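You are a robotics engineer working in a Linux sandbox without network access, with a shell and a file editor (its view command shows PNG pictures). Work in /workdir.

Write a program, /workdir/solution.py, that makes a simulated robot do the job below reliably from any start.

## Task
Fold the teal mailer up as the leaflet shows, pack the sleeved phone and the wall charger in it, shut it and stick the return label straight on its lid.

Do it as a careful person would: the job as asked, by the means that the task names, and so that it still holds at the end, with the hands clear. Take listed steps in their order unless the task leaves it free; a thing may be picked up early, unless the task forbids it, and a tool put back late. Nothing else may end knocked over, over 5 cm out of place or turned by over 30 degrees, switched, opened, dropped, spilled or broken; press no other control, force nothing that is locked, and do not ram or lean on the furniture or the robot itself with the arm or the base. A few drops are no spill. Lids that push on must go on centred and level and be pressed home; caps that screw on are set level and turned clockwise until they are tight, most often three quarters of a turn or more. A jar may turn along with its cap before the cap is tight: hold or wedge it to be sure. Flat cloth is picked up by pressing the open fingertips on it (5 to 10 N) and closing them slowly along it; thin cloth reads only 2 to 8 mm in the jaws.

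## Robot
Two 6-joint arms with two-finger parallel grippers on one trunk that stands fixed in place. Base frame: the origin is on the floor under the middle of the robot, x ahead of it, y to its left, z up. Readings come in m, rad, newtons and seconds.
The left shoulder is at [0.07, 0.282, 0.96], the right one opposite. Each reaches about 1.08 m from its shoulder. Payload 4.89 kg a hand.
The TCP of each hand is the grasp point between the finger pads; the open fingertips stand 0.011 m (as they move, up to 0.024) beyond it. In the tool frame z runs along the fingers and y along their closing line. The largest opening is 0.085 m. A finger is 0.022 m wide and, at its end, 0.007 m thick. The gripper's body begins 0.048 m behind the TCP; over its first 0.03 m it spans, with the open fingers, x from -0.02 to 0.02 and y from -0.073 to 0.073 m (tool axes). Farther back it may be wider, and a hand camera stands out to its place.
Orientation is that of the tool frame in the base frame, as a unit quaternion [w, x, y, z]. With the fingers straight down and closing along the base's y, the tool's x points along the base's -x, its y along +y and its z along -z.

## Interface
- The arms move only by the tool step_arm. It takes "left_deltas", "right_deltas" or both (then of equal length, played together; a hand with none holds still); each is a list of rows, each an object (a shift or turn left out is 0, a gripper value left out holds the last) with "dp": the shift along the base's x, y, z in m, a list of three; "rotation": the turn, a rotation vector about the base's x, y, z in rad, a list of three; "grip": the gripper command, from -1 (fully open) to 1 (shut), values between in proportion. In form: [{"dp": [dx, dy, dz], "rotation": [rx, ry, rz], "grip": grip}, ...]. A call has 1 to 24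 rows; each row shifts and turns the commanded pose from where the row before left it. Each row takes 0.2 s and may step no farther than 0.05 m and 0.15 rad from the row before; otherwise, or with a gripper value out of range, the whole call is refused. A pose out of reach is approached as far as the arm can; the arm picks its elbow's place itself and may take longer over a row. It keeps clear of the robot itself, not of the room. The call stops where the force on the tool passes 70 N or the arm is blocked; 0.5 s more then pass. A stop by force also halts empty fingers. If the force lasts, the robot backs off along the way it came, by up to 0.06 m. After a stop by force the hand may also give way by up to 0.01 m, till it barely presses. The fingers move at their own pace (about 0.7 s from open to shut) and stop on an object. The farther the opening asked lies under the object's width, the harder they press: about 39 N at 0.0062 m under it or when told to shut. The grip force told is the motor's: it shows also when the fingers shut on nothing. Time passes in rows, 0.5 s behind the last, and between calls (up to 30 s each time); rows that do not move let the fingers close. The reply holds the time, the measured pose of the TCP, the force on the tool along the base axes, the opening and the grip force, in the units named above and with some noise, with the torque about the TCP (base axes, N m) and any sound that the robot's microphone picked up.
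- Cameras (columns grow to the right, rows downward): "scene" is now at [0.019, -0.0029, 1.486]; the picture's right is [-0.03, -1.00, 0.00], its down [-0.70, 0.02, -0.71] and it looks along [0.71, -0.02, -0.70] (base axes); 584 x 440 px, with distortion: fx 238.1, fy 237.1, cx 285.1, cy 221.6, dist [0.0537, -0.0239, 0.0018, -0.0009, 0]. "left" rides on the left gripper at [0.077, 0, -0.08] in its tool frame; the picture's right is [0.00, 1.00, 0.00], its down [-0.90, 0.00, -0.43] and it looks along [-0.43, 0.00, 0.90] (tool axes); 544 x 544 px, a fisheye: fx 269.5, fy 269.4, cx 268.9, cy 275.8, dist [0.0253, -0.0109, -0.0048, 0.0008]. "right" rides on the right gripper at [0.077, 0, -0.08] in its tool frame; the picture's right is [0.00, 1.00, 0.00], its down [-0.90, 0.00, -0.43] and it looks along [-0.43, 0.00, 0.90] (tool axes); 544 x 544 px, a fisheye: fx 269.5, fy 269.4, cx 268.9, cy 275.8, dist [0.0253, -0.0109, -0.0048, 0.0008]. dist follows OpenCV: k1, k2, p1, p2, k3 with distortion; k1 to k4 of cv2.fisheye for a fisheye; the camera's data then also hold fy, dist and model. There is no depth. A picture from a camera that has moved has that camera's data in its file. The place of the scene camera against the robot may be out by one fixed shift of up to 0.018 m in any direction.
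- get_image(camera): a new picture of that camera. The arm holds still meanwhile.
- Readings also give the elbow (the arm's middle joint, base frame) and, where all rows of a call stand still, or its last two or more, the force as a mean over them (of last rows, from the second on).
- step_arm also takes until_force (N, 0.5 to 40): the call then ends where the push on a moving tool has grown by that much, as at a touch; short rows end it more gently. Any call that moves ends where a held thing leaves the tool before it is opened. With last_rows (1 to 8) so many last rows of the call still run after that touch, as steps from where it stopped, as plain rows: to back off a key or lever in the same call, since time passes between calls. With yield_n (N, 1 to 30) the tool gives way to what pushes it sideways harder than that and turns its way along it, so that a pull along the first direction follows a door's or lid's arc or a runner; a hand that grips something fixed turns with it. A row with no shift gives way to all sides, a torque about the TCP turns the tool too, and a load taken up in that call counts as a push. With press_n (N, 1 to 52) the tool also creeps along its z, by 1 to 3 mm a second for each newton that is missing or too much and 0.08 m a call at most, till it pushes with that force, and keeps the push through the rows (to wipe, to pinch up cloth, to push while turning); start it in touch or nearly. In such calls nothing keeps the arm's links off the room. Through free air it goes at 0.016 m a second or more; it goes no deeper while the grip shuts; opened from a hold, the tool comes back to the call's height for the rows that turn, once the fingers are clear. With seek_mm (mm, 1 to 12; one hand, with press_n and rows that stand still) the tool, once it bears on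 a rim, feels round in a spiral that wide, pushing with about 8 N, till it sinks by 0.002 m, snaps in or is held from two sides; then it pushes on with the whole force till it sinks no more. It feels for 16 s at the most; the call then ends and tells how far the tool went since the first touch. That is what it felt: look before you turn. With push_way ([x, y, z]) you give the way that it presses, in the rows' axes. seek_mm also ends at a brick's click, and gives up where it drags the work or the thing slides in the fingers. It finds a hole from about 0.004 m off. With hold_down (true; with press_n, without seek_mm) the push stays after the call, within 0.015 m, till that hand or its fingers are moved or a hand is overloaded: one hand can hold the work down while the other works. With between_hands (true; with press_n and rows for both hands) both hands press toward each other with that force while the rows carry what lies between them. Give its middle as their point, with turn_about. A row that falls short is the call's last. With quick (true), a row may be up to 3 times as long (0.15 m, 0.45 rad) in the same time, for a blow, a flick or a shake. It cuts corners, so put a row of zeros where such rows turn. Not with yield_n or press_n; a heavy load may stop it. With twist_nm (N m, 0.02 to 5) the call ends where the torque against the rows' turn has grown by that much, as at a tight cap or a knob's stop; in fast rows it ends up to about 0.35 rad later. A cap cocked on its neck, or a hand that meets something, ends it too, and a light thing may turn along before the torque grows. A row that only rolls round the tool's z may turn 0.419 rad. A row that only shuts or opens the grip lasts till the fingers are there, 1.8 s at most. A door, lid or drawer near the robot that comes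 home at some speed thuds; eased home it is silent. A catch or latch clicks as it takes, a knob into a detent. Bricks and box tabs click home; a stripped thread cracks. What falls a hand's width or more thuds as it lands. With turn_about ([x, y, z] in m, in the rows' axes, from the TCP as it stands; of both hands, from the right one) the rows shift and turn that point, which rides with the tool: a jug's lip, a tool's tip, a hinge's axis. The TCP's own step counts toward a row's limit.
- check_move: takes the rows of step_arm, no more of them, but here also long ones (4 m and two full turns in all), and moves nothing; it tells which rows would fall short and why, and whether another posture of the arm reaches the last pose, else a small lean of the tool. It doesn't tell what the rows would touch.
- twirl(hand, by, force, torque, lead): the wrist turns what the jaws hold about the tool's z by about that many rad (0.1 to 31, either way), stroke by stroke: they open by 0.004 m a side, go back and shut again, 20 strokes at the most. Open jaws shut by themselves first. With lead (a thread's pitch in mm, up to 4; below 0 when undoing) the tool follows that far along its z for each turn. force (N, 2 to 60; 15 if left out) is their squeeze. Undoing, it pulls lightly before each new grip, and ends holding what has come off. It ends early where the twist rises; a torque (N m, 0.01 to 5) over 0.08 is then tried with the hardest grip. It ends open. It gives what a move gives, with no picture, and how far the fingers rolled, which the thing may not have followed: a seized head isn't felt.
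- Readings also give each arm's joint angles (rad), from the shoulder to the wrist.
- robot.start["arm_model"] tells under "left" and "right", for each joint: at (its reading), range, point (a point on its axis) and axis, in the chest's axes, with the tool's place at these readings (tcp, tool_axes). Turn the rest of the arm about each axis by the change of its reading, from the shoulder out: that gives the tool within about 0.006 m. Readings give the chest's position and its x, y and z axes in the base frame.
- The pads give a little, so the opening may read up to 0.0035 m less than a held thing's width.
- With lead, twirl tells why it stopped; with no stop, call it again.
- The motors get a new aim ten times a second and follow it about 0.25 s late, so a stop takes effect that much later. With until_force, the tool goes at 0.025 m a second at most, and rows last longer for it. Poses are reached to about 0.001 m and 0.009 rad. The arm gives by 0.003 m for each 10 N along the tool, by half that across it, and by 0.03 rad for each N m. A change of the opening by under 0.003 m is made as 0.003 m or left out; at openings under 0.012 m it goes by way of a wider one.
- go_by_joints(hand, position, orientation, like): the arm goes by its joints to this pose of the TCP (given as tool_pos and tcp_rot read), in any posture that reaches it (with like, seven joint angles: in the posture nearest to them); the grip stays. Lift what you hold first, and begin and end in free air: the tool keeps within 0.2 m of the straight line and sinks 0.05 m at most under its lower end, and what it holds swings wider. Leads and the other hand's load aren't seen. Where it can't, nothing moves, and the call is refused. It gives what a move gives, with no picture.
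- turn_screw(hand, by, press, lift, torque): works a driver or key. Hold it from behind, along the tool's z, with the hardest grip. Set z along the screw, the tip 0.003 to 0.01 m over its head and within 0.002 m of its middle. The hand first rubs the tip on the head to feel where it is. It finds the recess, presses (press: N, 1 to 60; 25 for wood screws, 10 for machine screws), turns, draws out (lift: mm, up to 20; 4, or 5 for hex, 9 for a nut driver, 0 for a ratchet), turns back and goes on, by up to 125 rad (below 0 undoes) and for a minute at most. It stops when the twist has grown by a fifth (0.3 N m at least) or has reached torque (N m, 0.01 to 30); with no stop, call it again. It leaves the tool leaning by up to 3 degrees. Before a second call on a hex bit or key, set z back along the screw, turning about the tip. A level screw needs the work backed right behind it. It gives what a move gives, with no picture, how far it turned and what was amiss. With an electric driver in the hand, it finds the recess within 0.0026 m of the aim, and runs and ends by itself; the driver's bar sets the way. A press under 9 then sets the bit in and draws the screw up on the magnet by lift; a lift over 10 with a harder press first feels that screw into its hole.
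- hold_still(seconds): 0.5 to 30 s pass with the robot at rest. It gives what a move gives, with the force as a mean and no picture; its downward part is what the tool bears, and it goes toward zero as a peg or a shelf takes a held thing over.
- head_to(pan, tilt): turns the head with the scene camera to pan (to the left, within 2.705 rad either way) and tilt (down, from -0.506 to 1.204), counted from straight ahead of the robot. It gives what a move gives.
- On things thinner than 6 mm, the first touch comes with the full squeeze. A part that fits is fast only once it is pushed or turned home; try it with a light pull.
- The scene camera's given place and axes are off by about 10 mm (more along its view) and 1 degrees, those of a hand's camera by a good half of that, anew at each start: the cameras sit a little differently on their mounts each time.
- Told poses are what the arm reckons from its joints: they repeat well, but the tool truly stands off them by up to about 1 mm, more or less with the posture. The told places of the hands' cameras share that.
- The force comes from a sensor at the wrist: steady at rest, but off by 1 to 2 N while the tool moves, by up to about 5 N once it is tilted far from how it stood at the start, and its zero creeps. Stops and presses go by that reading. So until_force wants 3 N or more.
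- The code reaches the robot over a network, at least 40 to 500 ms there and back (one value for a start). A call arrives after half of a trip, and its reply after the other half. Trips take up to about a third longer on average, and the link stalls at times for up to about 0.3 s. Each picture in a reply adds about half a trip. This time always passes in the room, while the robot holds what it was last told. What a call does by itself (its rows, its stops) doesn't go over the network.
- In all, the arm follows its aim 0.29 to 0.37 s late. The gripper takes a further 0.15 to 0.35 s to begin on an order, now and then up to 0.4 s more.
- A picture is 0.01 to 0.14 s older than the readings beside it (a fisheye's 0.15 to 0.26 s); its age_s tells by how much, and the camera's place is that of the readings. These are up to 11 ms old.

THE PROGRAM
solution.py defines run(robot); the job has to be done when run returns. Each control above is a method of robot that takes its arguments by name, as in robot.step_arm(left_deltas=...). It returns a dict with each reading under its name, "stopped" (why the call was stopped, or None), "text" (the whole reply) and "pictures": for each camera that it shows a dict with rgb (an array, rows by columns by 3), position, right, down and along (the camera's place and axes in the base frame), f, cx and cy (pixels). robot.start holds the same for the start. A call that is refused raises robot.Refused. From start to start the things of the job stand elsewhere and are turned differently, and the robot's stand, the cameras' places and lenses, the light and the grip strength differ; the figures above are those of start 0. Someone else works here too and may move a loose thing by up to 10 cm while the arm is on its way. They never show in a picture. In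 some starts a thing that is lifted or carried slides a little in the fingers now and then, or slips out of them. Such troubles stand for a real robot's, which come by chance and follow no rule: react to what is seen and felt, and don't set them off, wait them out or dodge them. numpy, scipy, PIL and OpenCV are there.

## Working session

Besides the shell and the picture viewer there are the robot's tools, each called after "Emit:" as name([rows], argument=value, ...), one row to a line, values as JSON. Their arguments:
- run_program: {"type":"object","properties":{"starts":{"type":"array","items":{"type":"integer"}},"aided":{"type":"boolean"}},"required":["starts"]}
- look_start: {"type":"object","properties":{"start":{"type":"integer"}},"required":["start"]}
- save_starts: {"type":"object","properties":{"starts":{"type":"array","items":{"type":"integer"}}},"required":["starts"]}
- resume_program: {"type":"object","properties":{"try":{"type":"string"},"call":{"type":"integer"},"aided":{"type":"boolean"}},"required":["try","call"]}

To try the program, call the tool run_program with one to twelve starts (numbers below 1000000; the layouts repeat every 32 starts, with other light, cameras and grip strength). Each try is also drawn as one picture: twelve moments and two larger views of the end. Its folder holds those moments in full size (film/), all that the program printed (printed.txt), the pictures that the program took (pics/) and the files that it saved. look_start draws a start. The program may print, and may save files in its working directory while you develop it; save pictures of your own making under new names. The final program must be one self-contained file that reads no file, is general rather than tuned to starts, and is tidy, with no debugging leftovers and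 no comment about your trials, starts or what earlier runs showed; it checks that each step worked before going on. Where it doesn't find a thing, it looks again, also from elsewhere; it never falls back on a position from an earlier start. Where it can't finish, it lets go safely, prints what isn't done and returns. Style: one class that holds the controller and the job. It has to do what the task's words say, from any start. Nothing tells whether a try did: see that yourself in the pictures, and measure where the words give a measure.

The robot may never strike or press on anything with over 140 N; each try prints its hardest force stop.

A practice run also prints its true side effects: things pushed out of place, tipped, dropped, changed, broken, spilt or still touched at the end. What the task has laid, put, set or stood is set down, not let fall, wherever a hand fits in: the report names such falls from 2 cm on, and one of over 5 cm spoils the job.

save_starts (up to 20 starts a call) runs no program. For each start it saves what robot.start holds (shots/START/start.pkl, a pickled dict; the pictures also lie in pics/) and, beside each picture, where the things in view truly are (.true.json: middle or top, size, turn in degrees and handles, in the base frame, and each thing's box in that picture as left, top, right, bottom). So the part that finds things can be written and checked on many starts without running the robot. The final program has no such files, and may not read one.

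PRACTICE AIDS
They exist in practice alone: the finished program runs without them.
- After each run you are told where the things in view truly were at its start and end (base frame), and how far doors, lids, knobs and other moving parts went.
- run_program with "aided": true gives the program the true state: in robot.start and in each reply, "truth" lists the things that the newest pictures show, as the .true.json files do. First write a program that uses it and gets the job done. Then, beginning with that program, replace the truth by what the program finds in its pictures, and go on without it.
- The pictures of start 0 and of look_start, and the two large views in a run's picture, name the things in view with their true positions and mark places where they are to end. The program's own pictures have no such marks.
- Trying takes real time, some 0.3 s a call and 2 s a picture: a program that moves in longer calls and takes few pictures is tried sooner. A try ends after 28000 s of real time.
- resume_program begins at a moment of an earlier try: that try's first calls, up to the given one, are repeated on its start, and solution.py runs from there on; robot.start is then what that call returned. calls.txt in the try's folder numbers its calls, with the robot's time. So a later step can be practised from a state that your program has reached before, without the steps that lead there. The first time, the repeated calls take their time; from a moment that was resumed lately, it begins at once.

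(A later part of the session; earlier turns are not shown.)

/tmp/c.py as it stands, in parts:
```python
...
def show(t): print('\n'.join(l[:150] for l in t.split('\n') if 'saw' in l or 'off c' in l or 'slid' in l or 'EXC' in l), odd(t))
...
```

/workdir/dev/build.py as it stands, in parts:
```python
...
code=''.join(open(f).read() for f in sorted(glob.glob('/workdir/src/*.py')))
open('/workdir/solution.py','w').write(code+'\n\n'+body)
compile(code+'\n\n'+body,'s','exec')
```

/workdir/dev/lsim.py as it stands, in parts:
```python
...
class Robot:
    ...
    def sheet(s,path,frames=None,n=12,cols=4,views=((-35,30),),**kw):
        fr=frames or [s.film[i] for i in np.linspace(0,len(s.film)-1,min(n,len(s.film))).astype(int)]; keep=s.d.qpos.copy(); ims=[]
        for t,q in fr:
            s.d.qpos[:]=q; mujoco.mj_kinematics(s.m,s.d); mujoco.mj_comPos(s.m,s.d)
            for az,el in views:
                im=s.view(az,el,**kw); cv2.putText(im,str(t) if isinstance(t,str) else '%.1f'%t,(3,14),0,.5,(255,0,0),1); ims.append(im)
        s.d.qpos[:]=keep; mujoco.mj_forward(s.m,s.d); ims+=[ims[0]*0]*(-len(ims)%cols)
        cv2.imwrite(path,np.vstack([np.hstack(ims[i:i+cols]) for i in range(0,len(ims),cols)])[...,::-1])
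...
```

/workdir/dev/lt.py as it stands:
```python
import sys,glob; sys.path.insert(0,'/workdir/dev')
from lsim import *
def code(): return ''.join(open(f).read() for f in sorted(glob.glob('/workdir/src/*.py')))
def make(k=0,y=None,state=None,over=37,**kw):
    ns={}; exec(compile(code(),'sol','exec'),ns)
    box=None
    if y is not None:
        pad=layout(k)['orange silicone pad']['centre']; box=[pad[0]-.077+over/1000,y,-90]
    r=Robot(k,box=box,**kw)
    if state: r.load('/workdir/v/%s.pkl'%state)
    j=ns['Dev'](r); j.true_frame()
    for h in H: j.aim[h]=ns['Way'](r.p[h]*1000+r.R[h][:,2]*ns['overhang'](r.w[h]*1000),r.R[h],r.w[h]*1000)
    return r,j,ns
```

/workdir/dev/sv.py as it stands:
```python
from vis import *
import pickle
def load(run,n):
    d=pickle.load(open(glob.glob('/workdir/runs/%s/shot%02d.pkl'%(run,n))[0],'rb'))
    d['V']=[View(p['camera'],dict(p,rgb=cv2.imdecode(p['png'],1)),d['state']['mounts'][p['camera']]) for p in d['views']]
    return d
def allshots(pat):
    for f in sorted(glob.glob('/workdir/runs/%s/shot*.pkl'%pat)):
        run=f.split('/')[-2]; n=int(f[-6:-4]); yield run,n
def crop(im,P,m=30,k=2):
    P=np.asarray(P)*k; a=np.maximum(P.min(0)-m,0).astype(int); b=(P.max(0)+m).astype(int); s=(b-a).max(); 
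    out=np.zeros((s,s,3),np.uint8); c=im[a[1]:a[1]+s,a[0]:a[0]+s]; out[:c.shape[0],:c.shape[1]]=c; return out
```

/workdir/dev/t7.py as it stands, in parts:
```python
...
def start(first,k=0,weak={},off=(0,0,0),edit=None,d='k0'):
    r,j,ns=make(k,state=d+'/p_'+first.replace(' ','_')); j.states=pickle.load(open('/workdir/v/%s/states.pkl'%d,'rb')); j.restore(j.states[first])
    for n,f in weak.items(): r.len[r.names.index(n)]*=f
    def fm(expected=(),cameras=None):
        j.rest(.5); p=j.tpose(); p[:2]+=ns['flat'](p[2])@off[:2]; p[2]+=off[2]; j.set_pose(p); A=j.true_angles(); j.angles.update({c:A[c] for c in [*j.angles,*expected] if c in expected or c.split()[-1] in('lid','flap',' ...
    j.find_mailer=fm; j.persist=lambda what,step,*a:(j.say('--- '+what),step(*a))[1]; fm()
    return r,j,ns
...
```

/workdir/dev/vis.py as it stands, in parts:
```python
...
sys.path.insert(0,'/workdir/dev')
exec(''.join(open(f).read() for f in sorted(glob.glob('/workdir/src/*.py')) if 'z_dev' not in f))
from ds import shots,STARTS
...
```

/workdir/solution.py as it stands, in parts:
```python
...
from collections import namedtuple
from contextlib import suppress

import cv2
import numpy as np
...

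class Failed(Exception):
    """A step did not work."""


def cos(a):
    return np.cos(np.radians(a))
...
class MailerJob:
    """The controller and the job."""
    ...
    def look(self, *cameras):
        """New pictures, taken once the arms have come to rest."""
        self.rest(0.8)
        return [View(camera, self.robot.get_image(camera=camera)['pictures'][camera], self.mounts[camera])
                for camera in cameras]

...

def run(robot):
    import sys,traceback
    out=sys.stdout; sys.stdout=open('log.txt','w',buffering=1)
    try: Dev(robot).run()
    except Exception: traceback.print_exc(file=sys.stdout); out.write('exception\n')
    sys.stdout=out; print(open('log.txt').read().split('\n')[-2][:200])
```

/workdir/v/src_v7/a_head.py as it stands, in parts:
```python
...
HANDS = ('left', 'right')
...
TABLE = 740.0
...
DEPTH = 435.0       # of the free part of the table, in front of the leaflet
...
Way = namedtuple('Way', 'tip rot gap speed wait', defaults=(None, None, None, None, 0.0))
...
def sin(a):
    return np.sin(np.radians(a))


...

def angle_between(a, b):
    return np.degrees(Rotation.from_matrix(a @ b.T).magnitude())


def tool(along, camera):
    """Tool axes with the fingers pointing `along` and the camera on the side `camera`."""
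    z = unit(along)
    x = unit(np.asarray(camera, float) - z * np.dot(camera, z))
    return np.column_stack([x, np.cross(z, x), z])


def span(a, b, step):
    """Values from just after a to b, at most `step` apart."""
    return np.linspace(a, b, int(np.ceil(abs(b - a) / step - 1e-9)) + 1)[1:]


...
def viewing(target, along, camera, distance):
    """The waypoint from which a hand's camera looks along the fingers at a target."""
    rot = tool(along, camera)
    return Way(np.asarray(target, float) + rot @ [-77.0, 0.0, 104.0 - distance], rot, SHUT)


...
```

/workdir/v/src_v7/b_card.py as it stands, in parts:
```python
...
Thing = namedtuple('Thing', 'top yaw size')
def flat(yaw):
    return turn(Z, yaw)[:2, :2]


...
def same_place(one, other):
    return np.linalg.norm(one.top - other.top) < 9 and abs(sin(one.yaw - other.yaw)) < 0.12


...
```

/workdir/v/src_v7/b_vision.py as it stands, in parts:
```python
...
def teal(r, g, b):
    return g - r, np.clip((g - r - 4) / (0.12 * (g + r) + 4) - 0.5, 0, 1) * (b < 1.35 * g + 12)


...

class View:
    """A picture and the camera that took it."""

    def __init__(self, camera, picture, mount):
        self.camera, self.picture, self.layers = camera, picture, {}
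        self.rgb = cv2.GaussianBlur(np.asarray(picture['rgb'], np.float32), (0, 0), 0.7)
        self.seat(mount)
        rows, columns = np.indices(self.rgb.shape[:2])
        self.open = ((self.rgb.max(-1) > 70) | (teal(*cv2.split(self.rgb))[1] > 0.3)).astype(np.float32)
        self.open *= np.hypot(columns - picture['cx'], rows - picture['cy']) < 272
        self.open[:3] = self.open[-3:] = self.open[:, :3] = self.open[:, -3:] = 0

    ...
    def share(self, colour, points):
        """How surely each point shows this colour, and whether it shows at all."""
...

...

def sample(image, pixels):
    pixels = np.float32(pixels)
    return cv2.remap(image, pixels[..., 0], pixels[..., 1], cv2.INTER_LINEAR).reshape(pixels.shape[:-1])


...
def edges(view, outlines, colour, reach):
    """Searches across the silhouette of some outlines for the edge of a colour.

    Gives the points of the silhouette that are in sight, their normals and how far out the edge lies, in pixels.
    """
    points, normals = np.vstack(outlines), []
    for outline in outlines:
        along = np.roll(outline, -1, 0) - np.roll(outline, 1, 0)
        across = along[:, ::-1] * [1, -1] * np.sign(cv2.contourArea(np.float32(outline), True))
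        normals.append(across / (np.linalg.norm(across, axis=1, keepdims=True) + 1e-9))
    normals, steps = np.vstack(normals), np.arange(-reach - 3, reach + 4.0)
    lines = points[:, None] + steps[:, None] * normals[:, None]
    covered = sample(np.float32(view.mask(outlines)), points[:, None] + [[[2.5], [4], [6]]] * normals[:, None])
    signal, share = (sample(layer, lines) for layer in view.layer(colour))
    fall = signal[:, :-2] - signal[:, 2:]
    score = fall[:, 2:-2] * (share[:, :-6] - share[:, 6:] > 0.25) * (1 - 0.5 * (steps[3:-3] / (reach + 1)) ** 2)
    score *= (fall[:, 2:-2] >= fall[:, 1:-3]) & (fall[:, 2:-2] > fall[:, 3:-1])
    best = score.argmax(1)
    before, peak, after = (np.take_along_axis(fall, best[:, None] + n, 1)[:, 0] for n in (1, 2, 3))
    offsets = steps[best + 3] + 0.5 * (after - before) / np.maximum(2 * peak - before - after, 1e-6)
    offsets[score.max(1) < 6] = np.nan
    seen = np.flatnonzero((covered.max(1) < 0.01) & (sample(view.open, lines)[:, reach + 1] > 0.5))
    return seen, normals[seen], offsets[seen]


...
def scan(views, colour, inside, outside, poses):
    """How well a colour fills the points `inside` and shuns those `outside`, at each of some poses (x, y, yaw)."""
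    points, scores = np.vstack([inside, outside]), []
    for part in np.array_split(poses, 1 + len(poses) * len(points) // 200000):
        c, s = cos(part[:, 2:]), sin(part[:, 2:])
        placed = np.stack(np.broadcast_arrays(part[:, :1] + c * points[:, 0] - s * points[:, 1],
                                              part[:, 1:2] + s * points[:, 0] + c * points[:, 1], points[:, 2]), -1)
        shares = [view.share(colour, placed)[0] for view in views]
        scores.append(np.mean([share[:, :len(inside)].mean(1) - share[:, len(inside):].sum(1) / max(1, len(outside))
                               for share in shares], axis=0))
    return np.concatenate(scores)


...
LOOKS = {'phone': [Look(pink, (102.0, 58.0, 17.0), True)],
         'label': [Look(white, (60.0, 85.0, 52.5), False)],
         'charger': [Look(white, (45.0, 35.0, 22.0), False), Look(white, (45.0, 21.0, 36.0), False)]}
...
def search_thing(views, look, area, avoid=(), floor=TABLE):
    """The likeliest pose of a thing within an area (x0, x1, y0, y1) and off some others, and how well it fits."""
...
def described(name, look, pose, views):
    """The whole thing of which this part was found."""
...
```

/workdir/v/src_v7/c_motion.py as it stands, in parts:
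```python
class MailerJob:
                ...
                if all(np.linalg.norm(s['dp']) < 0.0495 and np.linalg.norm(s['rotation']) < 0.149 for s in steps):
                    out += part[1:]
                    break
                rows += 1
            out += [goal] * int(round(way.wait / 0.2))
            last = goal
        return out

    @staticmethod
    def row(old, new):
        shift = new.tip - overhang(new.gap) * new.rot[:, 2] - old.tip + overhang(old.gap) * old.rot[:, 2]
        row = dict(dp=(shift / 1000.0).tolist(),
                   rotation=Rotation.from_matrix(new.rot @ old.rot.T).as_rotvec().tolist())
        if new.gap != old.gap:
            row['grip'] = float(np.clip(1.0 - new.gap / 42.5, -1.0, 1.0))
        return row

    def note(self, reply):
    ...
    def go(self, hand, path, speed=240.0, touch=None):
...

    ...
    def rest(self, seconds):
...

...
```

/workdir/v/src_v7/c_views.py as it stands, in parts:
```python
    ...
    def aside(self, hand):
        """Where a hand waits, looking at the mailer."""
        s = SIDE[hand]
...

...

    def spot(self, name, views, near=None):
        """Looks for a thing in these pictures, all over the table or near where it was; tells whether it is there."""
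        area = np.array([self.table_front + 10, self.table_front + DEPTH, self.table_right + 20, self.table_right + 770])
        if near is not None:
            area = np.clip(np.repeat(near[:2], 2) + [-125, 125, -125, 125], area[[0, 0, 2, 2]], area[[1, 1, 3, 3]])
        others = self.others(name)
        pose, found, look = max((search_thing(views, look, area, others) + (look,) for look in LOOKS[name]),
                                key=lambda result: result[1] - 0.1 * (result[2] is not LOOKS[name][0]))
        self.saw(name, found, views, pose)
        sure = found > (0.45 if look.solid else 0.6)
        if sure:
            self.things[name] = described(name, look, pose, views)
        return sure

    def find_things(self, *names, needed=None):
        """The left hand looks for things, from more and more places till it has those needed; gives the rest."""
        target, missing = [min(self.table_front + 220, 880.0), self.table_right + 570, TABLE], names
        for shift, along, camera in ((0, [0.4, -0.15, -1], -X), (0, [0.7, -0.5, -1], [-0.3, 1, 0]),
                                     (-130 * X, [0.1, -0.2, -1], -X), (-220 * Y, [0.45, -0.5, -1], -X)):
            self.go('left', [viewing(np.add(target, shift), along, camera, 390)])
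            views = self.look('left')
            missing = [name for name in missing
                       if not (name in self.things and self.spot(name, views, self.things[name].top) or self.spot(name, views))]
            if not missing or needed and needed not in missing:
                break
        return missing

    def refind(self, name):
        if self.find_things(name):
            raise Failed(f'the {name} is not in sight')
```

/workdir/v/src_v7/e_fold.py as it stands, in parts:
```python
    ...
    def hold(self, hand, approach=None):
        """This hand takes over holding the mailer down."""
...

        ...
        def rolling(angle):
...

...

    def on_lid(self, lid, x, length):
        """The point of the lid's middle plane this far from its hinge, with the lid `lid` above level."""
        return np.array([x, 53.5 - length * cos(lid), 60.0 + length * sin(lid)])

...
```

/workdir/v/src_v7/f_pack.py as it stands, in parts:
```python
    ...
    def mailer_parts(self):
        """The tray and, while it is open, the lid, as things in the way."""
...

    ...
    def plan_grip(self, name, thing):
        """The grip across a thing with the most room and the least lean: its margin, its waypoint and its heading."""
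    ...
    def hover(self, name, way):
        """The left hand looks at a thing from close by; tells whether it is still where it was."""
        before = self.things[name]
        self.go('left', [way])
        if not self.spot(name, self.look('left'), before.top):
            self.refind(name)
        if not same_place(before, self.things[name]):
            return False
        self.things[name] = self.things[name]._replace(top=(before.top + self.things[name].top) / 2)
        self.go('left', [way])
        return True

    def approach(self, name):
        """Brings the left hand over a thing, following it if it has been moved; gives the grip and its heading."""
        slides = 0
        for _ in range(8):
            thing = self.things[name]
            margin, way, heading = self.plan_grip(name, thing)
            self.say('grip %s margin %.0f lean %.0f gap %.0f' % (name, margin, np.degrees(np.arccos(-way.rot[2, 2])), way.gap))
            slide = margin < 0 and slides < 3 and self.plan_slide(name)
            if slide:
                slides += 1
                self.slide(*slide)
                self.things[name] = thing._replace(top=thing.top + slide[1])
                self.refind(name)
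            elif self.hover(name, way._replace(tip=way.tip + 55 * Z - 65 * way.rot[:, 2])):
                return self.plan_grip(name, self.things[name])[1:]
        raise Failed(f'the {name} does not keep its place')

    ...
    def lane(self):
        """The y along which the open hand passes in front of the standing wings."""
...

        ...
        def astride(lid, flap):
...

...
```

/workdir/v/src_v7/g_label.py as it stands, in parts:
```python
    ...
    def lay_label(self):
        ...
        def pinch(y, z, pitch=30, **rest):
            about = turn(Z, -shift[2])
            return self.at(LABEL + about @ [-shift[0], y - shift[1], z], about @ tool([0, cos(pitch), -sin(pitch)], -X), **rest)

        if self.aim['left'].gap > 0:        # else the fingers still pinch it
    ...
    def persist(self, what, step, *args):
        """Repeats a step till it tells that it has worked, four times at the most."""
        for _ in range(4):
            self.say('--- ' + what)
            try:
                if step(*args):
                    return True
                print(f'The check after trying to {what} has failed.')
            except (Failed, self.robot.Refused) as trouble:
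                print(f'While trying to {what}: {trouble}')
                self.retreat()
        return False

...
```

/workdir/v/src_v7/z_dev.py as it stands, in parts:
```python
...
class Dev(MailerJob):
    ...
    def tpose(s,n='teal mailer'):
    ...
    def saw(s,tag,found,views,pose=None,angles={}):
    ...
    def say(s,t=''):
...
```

View /workdir/v/a.png

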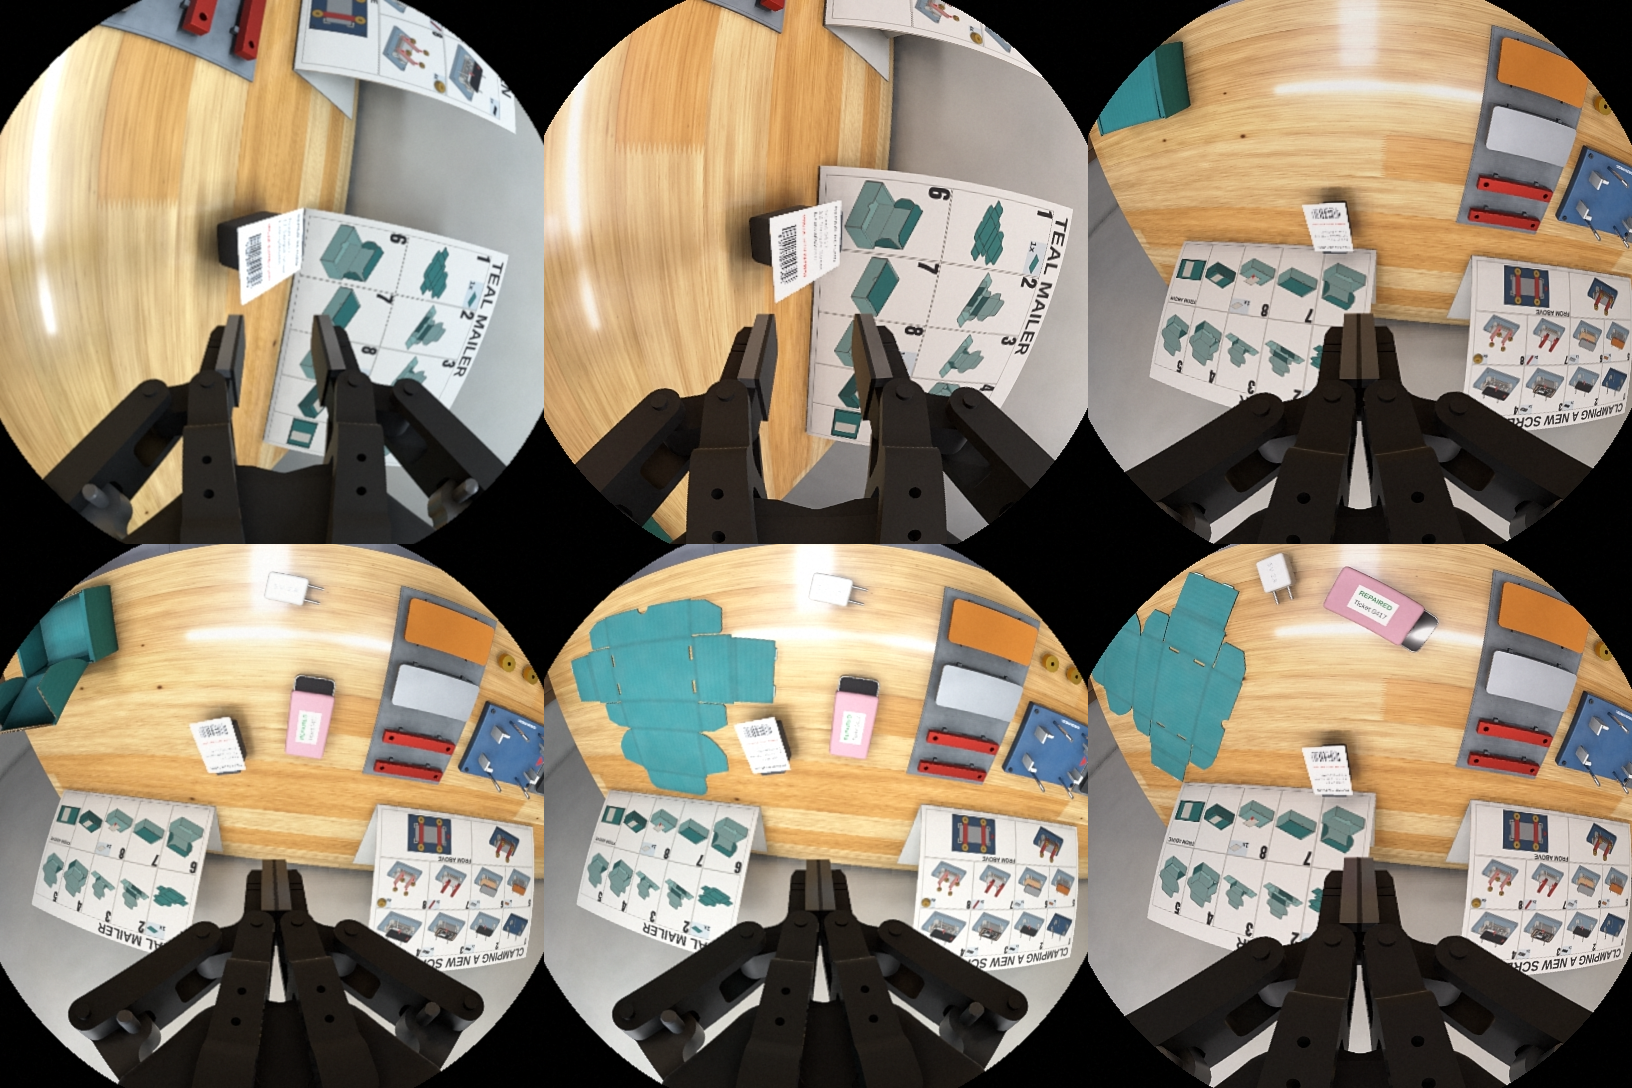

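```bash
cd /workdir/dev; cat > v10.py <<'E'
from sv import *
TN={'phone':('sleeved phone',-11),'charger':('wall charger',-9),'label':('return label',0)}
def test(V,d,name):
    st=d['state']; area=np.array([st['front']+10,st['front']+DEPTH,st['right']+20,st['right']+770])
    others=[]
    for n,(tn,off) in TN.items():
        if n!=name and n in st['things']: others.append(Thing(*st['things'][n]))
    pose,found,look=max((search_thing(V,look,area,others)+(look,) for look in LOOKS[name]),key=lambda r:r[1]-0.1*(r[2] is not LOOKS[name][0]))
    t=tpose(d,TN[name][0]); t[:2]+=flat(t[2])@[TN[name][1],0]
    e=(pose-t)[:2]@flat(t[2])
    return '%s q%.2f %s'%(name[:2],found,'(%.1f %.1f %.1f)'%(*e,(pose[2]-t[2]+90)%180-90) if abs(e).max()<25 else 'FALSE')
if __name__=='__main__':
  import os
  ims=[]
  for run in sorted(os.path.basename(r) for r in glob.glob('/workdir/runs/04[457]_*')):
    d2,d3=load(run,2),load(run,3)
    if d3['tag'] not in TN: continue
    print(run)
    for lab,V in (('A',d2['V']),('B',d3['V']),('AB',d2['V']+d3['V'])):
        t=time.time(); print('  ',lab,[test(V,d3,n) for n in TN],'%.1fs'%(time.time()-t))
    ims.append(d3['V'][0].picture['rgb'])
  sheet(ims)
E
python3 v10.py
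```

```text
047_start49
   A ['ph q0.96 (0.5 -0.1 0.8)', 'ch q1.00 (0.9 0.0 -0.5)', 'la q0.58 FALSE'] 0.1s
   B ['ph q0.74 (0.3 1.6 0.7)', 'ch q1.00 (-0.0 0.3 -1.1)', 'la q0.61 (-0.5 0.4 1.9)'] 0.1s
   AB ['ph q0.91 (0.4 -0.0 0.8)', 'ch q1.00 (0.2 0.1 -0.4)', 'la q0.69 (-0.3 0.9 0.7)'] 0.1s
047_start54
   A ['ph q0.96 (0.3 -0.1 -0.0)', 'ch q0.47 FALSE', 'la q1.00 (0.9 2.0 0.2)'] 0.1s
   B ['ph q0.99 (2.8 -1.6 0.3)', 'ch q0.95 (0.8 -0.0 0.8)', 'la q0.99 (0.1 0.8 -0.6)'] 0.1s
   AB ['ph q0.89 (0.5 -0.9 0.0)', 'ch q0.66 (0.7 -0.1 -1.1)', 'la q1.00 (0.6 1.9 0.1)'] 0.2s
```

View /workdir/v/a.png

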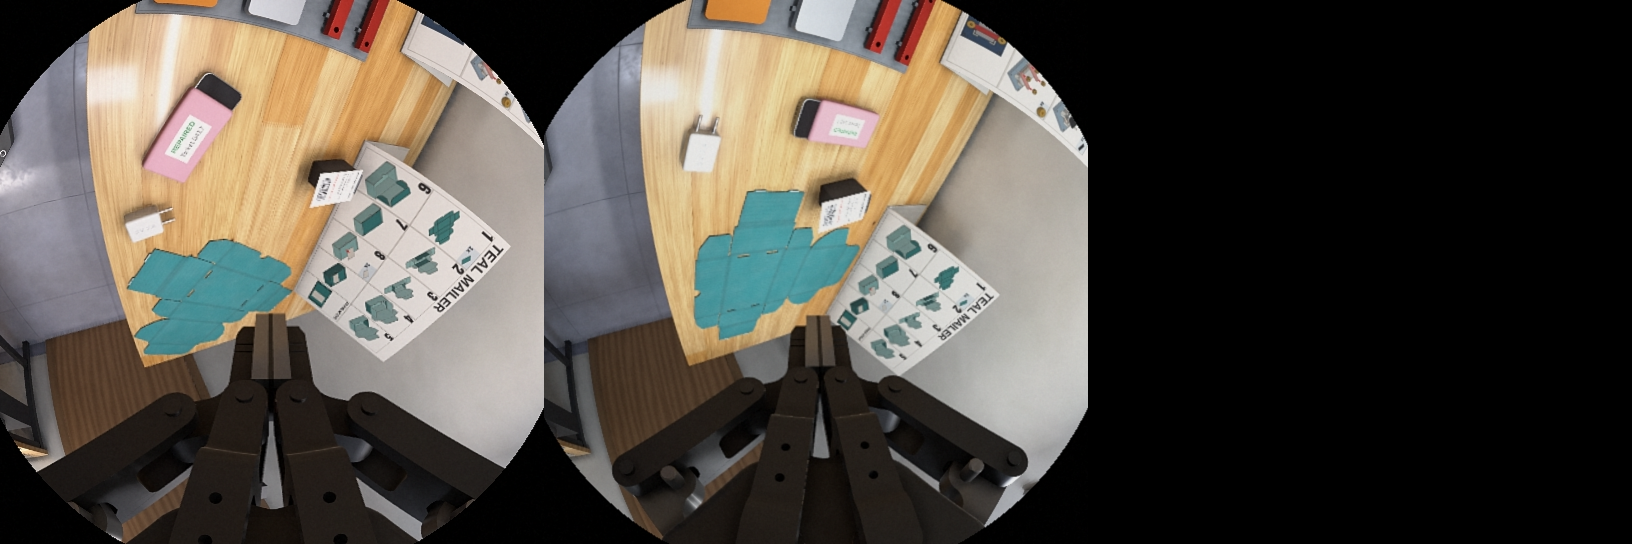

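```bash
cd /workdir; python3 - <<'E'
import glob,re,collections,numpy as np
# for each find_mailer: prior error (box(..) of the line before) vs. error afterwards (box of next line)
R=collections.defaultdict(list)
for f in sorted(glob.glob('runs/04[57]_*/log.txt')):
    L=open(f).read().split('\n'); step=''; prior=None; qs=[]
    for l in L:
        m=re.search(r'box\((\S+) (\S+) y(\S+) ',l)
        if 'saw mailer' in l: qs.append((float(re.search(r'q([\d.]+)',l)[1]),re.search(r'\[(\w+)\]',l)[1]))
        elif m:
            e=[abs(float(v)) for v in m.groups()]
            if qs: R[(step,qs[-1][1])].append((max(q for q,c in qs),max(prior[:2]),max(e[:2]),e[2],f[5:16])); qs=[]
            prior=e
        m=re.search(r'--- ([^:]*):',l)
        if m: step=m[1]
for k,v in R.items():
    a=np.array([x[:4] for x in v]); print('%-34s %-2s n%2d q min %.2f med %.2f | prior max %3.0f | after max %.0f mean %.1f yaw %.0f'%(*k,len(v),a[:,0].min(),np.median(a[:,0]),a[:,1].max(),a[:,2].max(),a[:,2].mean(),a[:,3].max()),[(x[4][-2:],x[0],x[1],x[2]) for x in v if x[2]>3])
E
```

```text
fold the back wall up              lr n70 q min 0.96 med 0.98 | prior max 148 | after max 4 mean 1.2 yaw 1 [('53', 0.98, 8.0, 4.0)]
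fold the back wall up              r  n20 q min 0.73 med 0.87 | prior max   4 | after max 3 mean 1.5 yaw 1 []
fold the front wall up             lr n20 q min 0.65 med 0.88 | prior max   3 | after max 3 mean 1.2 yaw 1 []
fold the front wall up             l  n20 q min 0.85 med 0.91 | prior max   4 | after max 3 mean 1.7 yaw 1 []
fold the left ears in              l  n20 q min 0.83 med 0.86 | prior max   3 | after max 3 mean 1.5 yaw 1 []
fold the right ears in             lr n20 q min 0.56 med 0.81 | prior max   3 | after max 3 mean 1.6 yaw 1 []
fold the right ears in             r  n20 q min 0.77 med 0.85 | prior max   3 | after max 3 mean 1.6 yaw 1 []
raise the right wall               r  n20 q min 0.72 med 0.82 | prior max   3 | after max 3 mean 1.7 yaw 1 []
stand the walls upright            r  n20 q min 0.82 med 0.92 | prior max   3 | after max 3 mean 1.7 yaw 1 []
lock the right wall                r  n20 q min 0.85 med 0.91 | prior max   3 | after max 3 mean 1.6 yaw 1 []
raise the left wall                lr n20 q min 0.69 med 0.90 | prior max   3 | after max 3 mean 1.3 yaw 1 []
raise the left wall                l  n20 q min 0.83 med 0.87 | prior max   3 | after max 2 mean 1.1 yaw 1 []
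lock the left wall                 l  n21 q min 0.88 med 0.92 | prior max   3 | after max 2 mean 1.2 yaw 1 []
fold the left wing                 lr n20 q min 0.80 med 0.87 | prior max   3 | after max 3 mean 1.2 yaw 1 []
fold the right wing                lr n40 q min 0.74 med 0.87 | prior max   3 | after max 2 mean 1.2 yaw 1 []
fold the tuck flap                 lr n20 q min 0.79 med 0.88 | prior max   2 | after max 4 mean 2.1 yaw 3 [('37', 0.88, 1.0, 4.0), ('40', 0.79, 2.0, 4.0), ('50', 0.93, 2.0, 4.0)]
fold the tuck flap                 r  n20 q min 0.88 med 0.93 | prior max   6 | after max 3 mean 1.6 yaw 1 []
draw the mailer onto the table     lr n20 q min 0.77 med 0.90 | prior max   3 | after max 2 mean 0.9 yaw 1 []
pack the phone                     r  n20 q min 0.84 med 0.92 | prior max   2 | after max 2 mean 1.0 yaw 1 []
pack the phone                     lr n38 q min 0.66 med 0.87 | prior max   4 | after max 3 mean 1.3 yaw 1 []
pack the charger                   r  n20 q min 0.84 med 0.92 | prior max   3 | after max 2 mean 1.4 yaw 1 []
pack the charger                   lr n20 q min 0.74 med 0.87 | prior max   2 | after max 2 mean 1.4 yaw 1 []
lower the lid                      lr n20 q min 0.68 med 0.89 | prior max   2 | after max 3 mean 1.3 yaw 1 []
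lower the lid                      r  n20 q min 0.72 med 0.87 | prior max   4 | after max 2 mean 1.3 yaw 1 []
shut the lid                       lr n20 q min 0.75 med 0.92 | prior max   2 | after max 2 mean 1.1 yaw 1 []
lay the label on the lid           r  n20 q min 0.71 med 0.74 | prior max   2 | after max 2 mean 0.8 yaw 1 []
```

```bash
cd /workdir; python3 - <<'E'
p='src/c_views.py'; s=open(p).read()
a=s.index("    def spot(self, name, views, near=None):"); b=s.index("    def refind(self, name):")
new='''    def spot(self, name, views, near=None):
        """The thing as these pictures show it, anywhere on the table or near where it was; None if they do not."""
        area = np.array([self.table_front + 10, self.table_front + DEPTH, self.table_right + 20, self.table_right + 770])
        if near is not None:
            area = np.clip(np.repeat(near.top[:2], 2) + [-125, 125, -125, 125], area[[0, 0, 2, 2]], area[[1, 1, 3, 3]])
        others = self.others(name)
        pose, found, look = max((search_thing(views, look, area, others) + (look,) for look in LOOKS[name]),
                                key=lambda result: result[1] - 0.1 * (result[2] is not LOOKS[name][0]))
        self.saw(name, found, views, pose)
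        thing = described(name, look, pose, views)
        expected = look.solid or near is not None and same_place(near, thing)
        return thing if found > (0.42 if expected else 0.55) else None

    def find_things(self, *names, needed=None):
        """The left hand looks for things, from more and more places till it has those needed; gives the rest."""
        target, missing, views = [min(self.table_front + 220, 880.0), self.table_right + 570, TABLE], list(names), []
        for shift, along, camera in ((0, [0.7, -0.5, -1], [-0.3, 1, 0]), (0, [0.4, -0.15, -1], -X),
                                     (-130 * X, [0.1, -0.2, -1], -X), (-220 * Y, [0.45, -0.5, -1], -X)):
            self.go('left', [viewing(np.add(target, shift), along, camera, 390)])
            # Two views count together: glare on the table is white too, but it moves with the camera.
            views = views[-1:] + self.look('left')
            for name in missing[:] if len(views) == 2 else ():
                thing = name in self.things and self.spot(name, views, self.things[name]) or self.spot(name, views)
                if thing:
                    self.things[name] = thing
                    missing.remove(name)
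            if not missing or needed and needed not in missing:
                break
        return missing

'''
open(p,'w').write(s[:a]+new+s[b:])
p='src/f_pack.py'; s=open(p).read()
a=s.index("        before = self.things[name]\n        self.go('left', [way])"); b=s.index("    def approach(self, name):")
new='''        before = self.things[name]
        self.go('left', [way])
        seen = self.spot(name, self.look('left'), before)
        if not (seen and same_place(before, seen)):
            self.refind(name)
            seen = self.things[name]
            if not same_place(before, seen):
                return False
            self.go('left', [way])
        self.things[name] = seen._replace(top=(before.top + seen.top) / 2)
        return True

'''
open(p,'w').write(s[:a]+new+s[b:])
p='src/g_label.py'; s=open(p).read()
s=s.replace("four times at the most","six times at the most").replace("""        for _ in range(4):
            self.say('--- '""","""        for _ in range(6):
            self.say('--- '""")
open(p,'w').write(s)
E
cd dev; cat > v11.py <<'E'
# level of false finds in view pairs: the true thing is blanked out by listing it among those to avoid
from v10 import *
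for run in ('047_start49','047_start54'):
    d2,d3=load(run,2),load(run,3); st=d3['state']
    area=np.array([st['front']+10,st['front']+DEPTH,st['right']+20,st['right']+770])
    T={}
    for n,(tn,off) in TN.items():
        t=tpose(d3,tn); T[n]=Thing(np.array([*t[:2],760]),t[2],np.array({'phone':(150,90,17),'charger':(100,70,22),'label':(90,120,52)}[n],float))
    for lab,V in (('A',d2['V']),('B',d3['V']),('AB',d2['V']+d3['V'])):
        print(run,lab,[(n,[round(search_thing(V,look,area,list(T.values()))[1],2) for look in LOOKS[n]]) for n in TN])
E
python3 v11.py; python3 t6.py 1 > ../v/o1.txt; python3 flt.py ../v/o1.txt | cut -c1-150;  grep -E "^ *[0-9.]+ #[0-9]+ --- (pack|find|lay)|check|While|Not done|Trace|Error|saw (phone|charger|held|label|survey)" ../v/o1.txt | cut -c1-100 | head -34
```

```text
047_start49 A [('phone', [np.float64(0.1)]), ('charger', [np.float64(0.52), np.float64(0.47)]), ('label', [np.float64(0.58)])]
047_start49 B [('phone', [np.float64(0.09)]), ('charger', [np.float64(0.52), np.float64(0.61)]), ('label', [np.float64(0.39)])]
047_start49 AB [('phone', [np.float64(0.11)]), ('charger', [np.float64(0.35), np.float64(0.31)]), ('label', [np.float64(0.24)])]
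047_start54 A [('phone', [np.float64(0.08)]), ('charger', [np.float64(0.48), np.float64(0.44)]), ('label', [np.float64(0.54)])]
047_start54 B [('phone', [np.float64(0.08)]), ('charger', [np.float64(0.5), np.float64(0.65)]), ('label', [np.float64(0.6)])]
047_start54 AB [('phone', [np.float64(0.02)]), ('charger', [np.float64(0.28), np.float64(0.29)]), ('label', [np.float64(0.26)])]
73.9 #53 on wall | r.link-rW:3 
123.2 #73 over | l.body-lW:6 
131.2 #75 over | l.link-lFE:3 
END 606.2 #375 peeled: Lid=75 box(1 1 y0 t0) l(-321 128 120)F(0
  0.1 #0 --- find the blank:  box(0 0 y0 t0) l(-489 89 270)F(0 0 0)w85 r(-47 -193 274)F(0 0 0)w85
      saw survey q0.94 [lrlrlrlr] err [-0.2 -0.1] 0.0  front 3.3 right 4.6
 17.0 #18 --- find the phone, the label and the charger:  box(0 0 y-0 t0) l(-80 89 289)F(0 0 0)w2 r(
      saw phone q0.53 [ll] err [ 0.5 -0.6] 0.0
      saw label q1.00 [ll] err [-0.3  1.9] 0.1
      saw charger q0.70 [ll] err [1.9 0.3] -3.4
347.5 #190 --- pack the phone: Lid=-21 box(0 1 y-0 t0) l(-105 -41 266)F(0 0 0)w1 r(106 -41 266)F(0 0
      saw phone q0.53 [ll] err [ 0.5 -0.6] 0.0
      saw label q1.00 [ll] err [-0.3  1.9] 0.1
      saw charger q0.75 [ll] err [ 2.2 -0.1] 1.2
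      saw phone q0.47 [l] err [-0.6 -0.8] -0.2
      saw phone q0.48 [l] err [ 1.3 -1.9] -0.3
377.7 #214 --- pack the charger: rW=98 box(0 1 y-0 t0) l(-15 2 224)F(0 0 0)w2 r(107 -45 266)F(0 0 0)
      saw label q1.00 [ll] err [-0.3  2.1] -0.0
      saw charger q0.61 [ll] err [-7.  -0.1] 1.6
      saw charger q0.75 [ll] err [ 2.  -0.1] 0.8
      saw charger q0.53 [l] err [-14.9  -0.7] -1.0
      saw charger q0.75 [ll] err [ 1.8 -0.4] 1.2
      saw charger q0.72 [l] err [1.6 0.1] -0.5
469.1 #277 --- lay the label on the lid:  box(0 2 y-0 t0) l(-108 -54 264)F(0 0 0)w2 r(193 30 65)F(0 
      saw label q1.00 [ll] err [-0.3  1.9] 0.0
      saw label q0.96 [l] err [1.3 2.5] -0.0
      saw held label q0.00 [r] [0. 0. 0.]
The check after trying to lay the label on the lid has failed.
492.6 #294 --- lay the label on the lid: Tuck=90 box(0 3 y-0 t0) l(20 -22 128)F(0 0 0)w32 r(39 20 26
      saw label q1.00 [ll] err [-0.3  1.9] 0.1
      saw label q0.96 [l] err [1.3 2.5] 0.0
      saw held label q0.00 [r] [0. 0. 0.]
The check after trying to lay the label on the lid has failed.
516.4 #311 --- lay the label on the lid:  box(0 4 y0 t0) l(20 -22 128)F(0 0 0)w32 r(39 20 264)F(0 0 
      saw label q1.00 [ll] err [-0.3  1.9] 0.1
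      saw label q0.96 [l] err [1.3 2.5] 0.0
      saw held label q0.00 [r] [0. 0. 0.]
The check after trying to lay the label on the lid has failed.
```

```bash
cd /workdir; rm -rf v/src_v8; cp -r src v/src_v8; python3 - <<'E'
import re,glob
p='src/b_vision.py'; s=open(p).read()
a=s.index("class View:"); b=s.index("def sample(image, pixels):")
new='''def view_of(camera, picture, mount):
    """A picture with the camera that took it, and the mask of what is neither the hand nor outside the lens."""
    rgb = cv2.GaussianBlur(np.asarray(picture['rgb'], np.float32), (0, 0), 0.7)
    rows, columns = np.indices(rgb.shape[:2])
    clear = ((rgb.max(-1) > 70) | (teal(*cv2.split(rgb))[1] > 0.3)).astype(np.float32)
    clear *= np.hypot(columns - picture['cx'], rows - picture['cy']) < 272
    clear[:3] = clear[-3:] = clear[:, :3] = clear[:, -3:] = 0
    view = SimpleNamespace(camera=camera, picture=picture, rgb=rgb, clear=clear, layers={})
    seat(view, mount)
    return view


def seat(view, mount):
    """Corrects the told place of the camera by a small turn and shift in its own axes."""
    told = np.column_stack([view.picture[axis] for axis in ('right', 'down', 'along')])
    view.axes = told @ cv2.Rodrigues(np.radians(mount[:3]))[0]
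    view.position = 1000.0 * np.asarray(view.picture['position']) + told @ mount[3:]


def project(view, points):
    """The pixels at which points show."""
    x, y, z = np.moveaxis((points - view.position) @ view.axes, -1, 0)
    lens, k, off = view.picture, view.picture['dist'], np.hypot(x, y) + 1e-9
    if lens['model'] == 'fisheye':
        angle = np.minimum(np.arctan2(off, z), 1.5)
        square = angle * angle
        scale = angle * (1 + square * (k[0] + square * (k[1] + square * (k[2] + square * k[3])))) / off
        u, v = x * scale, y * scale
    else:
        x, y = np.array([x, y]) / np.maximum(z, off / 1.7)
        square = x * x + y * y
        scale = 1 + square * (k[0] + square * (k[1] + square * k[4]))
        u = x * scale + 2 * k[2] * x * y + k[3] * (square + 2 * x * x)
        v = y * scale + 2 * k[3] * x * y + k[2] * (square + 2 * y * y)
    return np.stack([lens['f'] * u + lens['cx'], lens['fy'] * v + lens['cy']], -1)


def layers(view, colour):
    if colour not in view.layers:
        view.layers[colour] = [np.float32(part) for part in colour(*cv2.split(view.rgb))]
    return view.layers[colour]


def share_at(view, colour, points):
    """How surely each point shows this colour."""
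    at = np.clip(project(view, points) + 0.5, 0, np.array(view.clear.shape[::-1]) - 1).astype(int)
    return layers(view, colour)[1][at[..., 1], at[..., 0]]


def silhouette(view, outlines):
    mask = np.zeros(view.clear.shape, np.uint8)
    for outline in outlines:
        cv2.fillPoly(mask, [np.int32(outline * 16)], 1, shift=4)
    return mask


'''
open(p,'w').write(s[:a]+new+s[b:])
for f in glob.glob('src/*.py'):
    s=open(f).read()
    s=s.replace('view.share(colour, placed)[0]','share_at(view, colour, placed)')
    for old,new in (('pixels','project'),('layer','layers'),('mask','silhouette'),('seat','seat')):
        s=s.replace('view.%s('%old,'%s(view, '%new)
    s=s.replace('view.open','view.clear').replace('[View(camera,','[view_of(camera,')
    s=s.replace('''class Failed(Exception):
    """A step did not work."""


''','')
    s=re.sub(r'\bFailed\b','RuntimeError',s)
    s=s.replace('from contextlib import suppress\n','from contextlib import suppress\nfrom types import SimpleNamespace\n')
    open(f,'w').write(s)
s=open('dev/sv.py').read().replace('View(','view_of('); open('dev/sv.py','w').write(s)
E
cat > dev/final.py <<'E'
"""final.py: solution.py = src/* without the development hooks"""
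import glob,re,ast
code=''.join(open(f).read() for f in sorted(glob.glob('/workdir/src/*.py')) if 'z_dev' not in f)
code=re.sub(r'(?m)^ *self\.(say|saw)\(.*\)\n','',code)
code=code.rstrip('\n')+'\n\n\ndef run(robot):\n    MailerJob(robot).run()\n'
assert 'self.say' not in code and 'self.saw' not in code
tree=ast.parse(code)
open('/workdir/solution.py','w').write(code)
for fn in ast.walk(tree):
    if isinstance(fn,ast.FunctionDef):
        st={n.id for n in ast.walk(fn) if isinstance(n,ast.Name) and isinstance(n.ctx,ast.Store)}|{a.arg for a in fn.args.args}
        ld={n.id for n in ast.walk(fn) if isinstance(n,ast.Name) and isinstance(n.ctx,ast.Load)}
        if st-ld-{'_'}: print('unused in',fn.name,st-ld-{'_'})
        if len(re.findall(r'\b%s\b'%fn.name,code))<2 and fn.name!='__init__': print('unused function',fn.name)
for n in tree.body:
    if isinstance(n,ast.Assign):
        for t in ast.walk(n.targets[0]):
            if isinstance(t,ast.Name) and len(re.findall(r'\b%s\b'%t.id,code))<2: print('unused',t.id)
L=code.split('\n'); print(len(L),'lines; long:',[(i+1,len(l)) for i,l in enumerate(L) if len(l)>120])
E
python3 dev/final.py; awk 'length>120 {print FILENAME":"FNR": "$0}' src/[a-g]*.py; python3 -m pyflakes --version
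```

```text
unused function angle_between
unused in wood {'g'}
unused in on_lid {'self'}
unused in approach {'heading'}
1496 lines; long: [(681, 122), (752, 121), (825, 122), (901, 122), (920, 126), (970, 126), (995, 130), (1035, 127), (1048, 124), (1051, 132), (1062, 126), (1090, 129), (1125, 139), (1127, 123), (1147, 128), (1171, 126), (1264, 130), (1284, 129), (1324, 125), (1330, 136), (1346, 135), (1348, 121), (1354, 122), (1374, 122), (1409, 128)]
src/c_views.py:15:             return viewing(middle - away * max(90, (middle - [60, -420 * s, 0]) @ away - 880), 0.6 * away - Z, -away, 235)
src/c_views.py:88:         area = np.array([self.table_front + 10, self.table_front + DEPTH, self.table_right + 20, self.table_right + 770])
src/d_align.py:44:         score = np.minimum(apart, 190) - np.maximum(reach['left'] - 900, 0)[:, None] - np.maximum(reach['right'] - 900, 0)
src/e_fold.py:32:         return [self.at([s * 150, -30, 100], gap=SHUT)._replace(rot=press[0].rot), self.at([s * 22, -20, 40])] + press[1:]
src/e_fold.py:51:         self.move({hand: self.lift_off(hand) * (hand == self.holder) + [spots.get(hand, self.aside(hand))] for hand in HANDS})
src/e_fold.py:103:         self.go('left', [tipping(-12)._replace(speed=60), Way(hold.tip + 30 * Z, hold.rot), Way(hold.tip - 16 * Z, speed=50)])
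src/e_fold.py:133:             return self.behind([x, -52.5, 1.5], -Y, angle, reach, tool([0.15 * min(angle, 60) / 60, cos(pitch), -sin(pitch)], -Y))
src/e_fold.py:176:             return tool([-s * cos(pitch) * cos(swing), cos(pitch) * sin(swing), -sin(pitch)], [-s * 0.3, -1, 0.6 * cos(pitch)])
src/e_fold.py:189:         self.go(hand, [self.at([s * 235, y - 12, 70], None, SHUT)._replace(rot=start.rot), self.at([s * 235, y - 12, -24])])
src/e_fold.py:195:         self.go(hand, [over_ears(a) for a in span(204, 150, 27)] + [self.at([s * 110, -8, 135]), self.at([s * 190, -20, 130])], 150)
src/e_fold.py:207:         self.go('right', [self.behind([106, 52.5, 1.5], Y, 80, 125, side), self.at([200, 85, 130]), self.at([190, -110, 110]),
src/e_fold.py:236:         self.go(hand, [nearing(175, 100), nearing(145, 87), nearing(85, 90)._replace(speed=90), rolling(128)._replace(speed=70)])
src/e_fold.py:276:         self.go(hand, [first._replace(tip=first.tip + self.axes @ [s * 60, -55, 35]), Way(first.tip + self.axes @ [s * 45, 0, 10]), first])
src/e_fold.py:279:         self.go(hand, [behind_wing(a, np.interp(a, [-10, 40, 140, 175], [rest, low, low, 90])) for a in span(-36, 175, 15)]
src/e_fold.py:301:         self.go('right', [fork(lid + t * (158 - lid), flap + t * (118 - flap)) for t in span(0, 1, 0.1)] + [Way(wait=0.6)], 120)
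src/f_pack.py:10:         return [thing for other, thing in self.things.items() if other != name] + (self.mailer_parts() if self.angles else [])
src/f_pack.py:88:             self.say('grip %s margin %.0f lean %.0f gap %.0f' % (name, margin, np.degrees(np.arccos(-way.rot[2, 2])), way.gap))
src/f_pack.py:106:         self.go('left', [self.at([x, y, max(z, 60)])] + out + [Way(taken.tip + 100 * Z, taken.rot), Way(taken.tip + 20 * Z)], 150)
src/f_pack.py:126:             pose, found = max((search_thing(views, look, (x - 30, x + 31, y - 50, y + 51), floor=floor) for look in LOOKS[name]),
src/f_pack.py:172:         self.carry([Way(tip + self.axes @ [0, self.lane(), 85]), Way(tip + self.axes @ [0, -6, 55]), Way(tip + 36 * Z)], 200)
src/f_pack.py:181:         self.go('left', [Way(tip + 25 * Z, speed=80), Way(tip + self.axes @ [0, -10, 55]), Way(tip + self.axes @ [0, self.lane(), 100]),
src/f_pack.py:197:         self.go('right', [start._replace(tip=start.tip + self.axes @ [130, -30, 70]), Way(start.tip + self.axes @ [70, 0, 20]), start])
src/f_pack.py:201:         self.go('right', [on_back(a) for a in span(22, 72, 20)] + [Way(on_back(72).tip + self.axes @ [90, 10, 50])], 150)
src/f_pack.py:207:         """One finger of the right hand holds the lid down while the other steers the flap in; then it is pressed home."""
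src/f_pack.py:228:         self.go('right', [astride(a, f) for a, f in ((42, 80), (40, 95), (37, 108), (33, 120), (27, 120), (22, 118))], 40)
src/g_label.py:28:             return self.at(LABEL + about @ [-shift[0], y - shift[1], z], about @ tool([0, cos(pitch), -sin(pitch)], -X), **rest)
python3.13: No module named pyflakes
```

```bash
cd /workdir; python3 - <<'E'
import glob,ast
def code(): return ''.join(open(f).read() for f in sorted(glob.glob('src/*.py')))
before=ast.dump(ast.parse(code()))
R=[("@ away - 880), 0.6 * away - Z, -away, 235)","@ away - 880),\n                           0.6 * away - Z, -away, 235)"),
("self.table_front + DEPTH, self.table_right + 20,","self.table_front + DEPTH,\n                         self.table_right + 20,"),
("score = np.minimum(apart, 190) - np.maximum(reach['left'] - 900, 0)[:, None] - np.maximum(reach['right'] - 900, 0)","score = (np.minimum(apart, 190) - np.maximum(reach['left'] - 900, 0)[:, None]\n                 - np.maximum(reach['right'] - 900, 0))"),
("._replace(rot=press[0].rot), self.at","._replace(rot=press[0].rot),\n                self.at"),
("self.aside(hand))] for hand in HANDS})","self.aside(hand))]\n                   for hand in HANDS})"),
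("Way(hold.tip + 30 * Z, hold.rot), Way(","Way(hold.tip + 30 * Z, hold.rot),\n                         Way("),
("-Y, angle, reach, tool([0.15","-Y, angle, reach,\n                               tool([0.15"),
("-sin(pitch)], [-s * 0.3, -1,","-sin(pitch)],\n                        [-s * 0.3, -1,"),
("._replace(rot=start.rot), self.at([s * 235","._replace(rot=start.rot),\n                       self.at([s * 235"),
("span(204, 150, 27)] + [","span(204, 150, 27)]\n                + ["),
("self.at([200, 85, 130]), self.at([190, -110, 110]),\n                          self.behind","self.at([200, 85, 130]),\n                          self.at([190, -110, 110]), self.behind"),
("._replace(speed=90), rolling(128)","._replace(speed=90),\n                       rolling(128)"),
("[s * 60, -55, 35]), Way(","[s * 60, -55, 35]),\n                       Way("),
("[rest, low, low, 90])) for a in","[rest, low, low, 90]))\n                       for a in"),
("for t in span(0, 1, 0.1)] + [Way","for t in span(0, 1, 0.1)]\n                + [Way"),
("return [thing for other, thing in self.things.items() if other != name] + (self.mailer_parts() if self.angles else [])","return ([thing for other, thing in self.things.items() if other != name]\n                + (self.mailer_parts() if self.angles else []))"),
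("max(z, 60)])] + out + [","max(z, 60)])] + out\n                + ["),
("floor=floor) for look in LOOKS[name]),\n                              key=","floor=floor)\n                               for look in LOOKS[name]), key="),
("[0, -6, 55]), Way(tip + 36","[0, -6, 55]),\n                    Way(tip + 36"),
("[0, -10, 55]), Way(tip + self.axes @ [0, self.lane(), 100]),","[0, -10, 55]),\n                         Way(tip + self.axes @ [0, self.lane(), 100]),"),
("[130, -30, 70]), Way(","[130, -30, 70]),\n                          Way("),
("span(22, 72, 20)] + [","span(22, 72, 20)]\n                + ["),
("[astride(a, f) for a, f in ((42","[astride(a, f)\n                          for a, f in ((42"),
("y - shift[1], z], about @ tool","y - shift[1], z],\n                           about @ tool")]
for old,new in R:
    n=0
    for f in glob.glob('src/*.py'):
        s=open(f).read(); n+=s.count(old); open(f,'w').write(s.replace(old,new))
    assert n==1,(n,old)
assert ast.dump(ast.parse(code()))==before
R=[('''def angle_between(a, b):
    return np.degrees(Rotation.from_matrix(a @ b.T).magnitude())


''',''),("margin, way, heading = self.plan_grip(name, thing)","margin, way, _ = self.plan_grip(name, thing)"),
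('One finger of the right hand holds the lid down while the other steers the flap in; then it is pressed home.','One finger holds the lid down while the other steers the flap in; then the lid is pressed home.'),
("    def on_lid(self, lid, x, length):","    @staticmethod\n    def on_lid(lid, x, length):")]
for old,new in R:
    n=0
    for f in glob.glob('src/*.py'):
        s=open(f).read(); n+=s.count(old); open(f,'w').write(s.replace(old,new))
    assert n==1,(n,old)
E
grep -n angle_between dev/*.py | head -3; python3 dev/final.py; cat dev/t6.py
```

```text
unused in wood {'g'}
1515 lines; long: []
from lt import *
import pickle
k=int(sys.argv[1]); first=sys.argv[2] if len(sys.argv)>2 else None; last=sys.argv[3] if len(sys.argv)>3 else None
r,j,ns=make(k,camerr=1,state=first and 'p_'+first.replace(' ','_')); r.pictures=True
if first:
    j.states=pickle.load(open('/workdir/v/states.pkl','rb')); j.restore(j.states[first]); j.run_from(first,last)
else: j.run()
```

```bash
cd /workdir/dev; cat > t8.py <<'E'
# the final solution.py in the stand-in
from lt import *
r,j,ns=make(int(sys.argv[1]),camerr=1); r.pictures=True
g={}; exec(open('/workdir/solution.py').read(),g); g['run'](r)
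E
time python3 t8.py 2 | tail -12; cd ..; cp -r src v/src_v9; cp solution.py v/final_v9.py
```

```text
The check after trying to lay the label on the lid has failed.
The check after trying to lay the label on the lid has failed.
The check after trying to lay the label on the lid has failed.
The check after trying to lay the label on the lid has failed.
The check after trying to lay the label on the lid has failed.
The check after trying to lay the label on the lid has failed.
Not done: lay the label on the lid; press the label on straight
real	1m30.958s
user	1m30.261s
sys	0m0.915s
```

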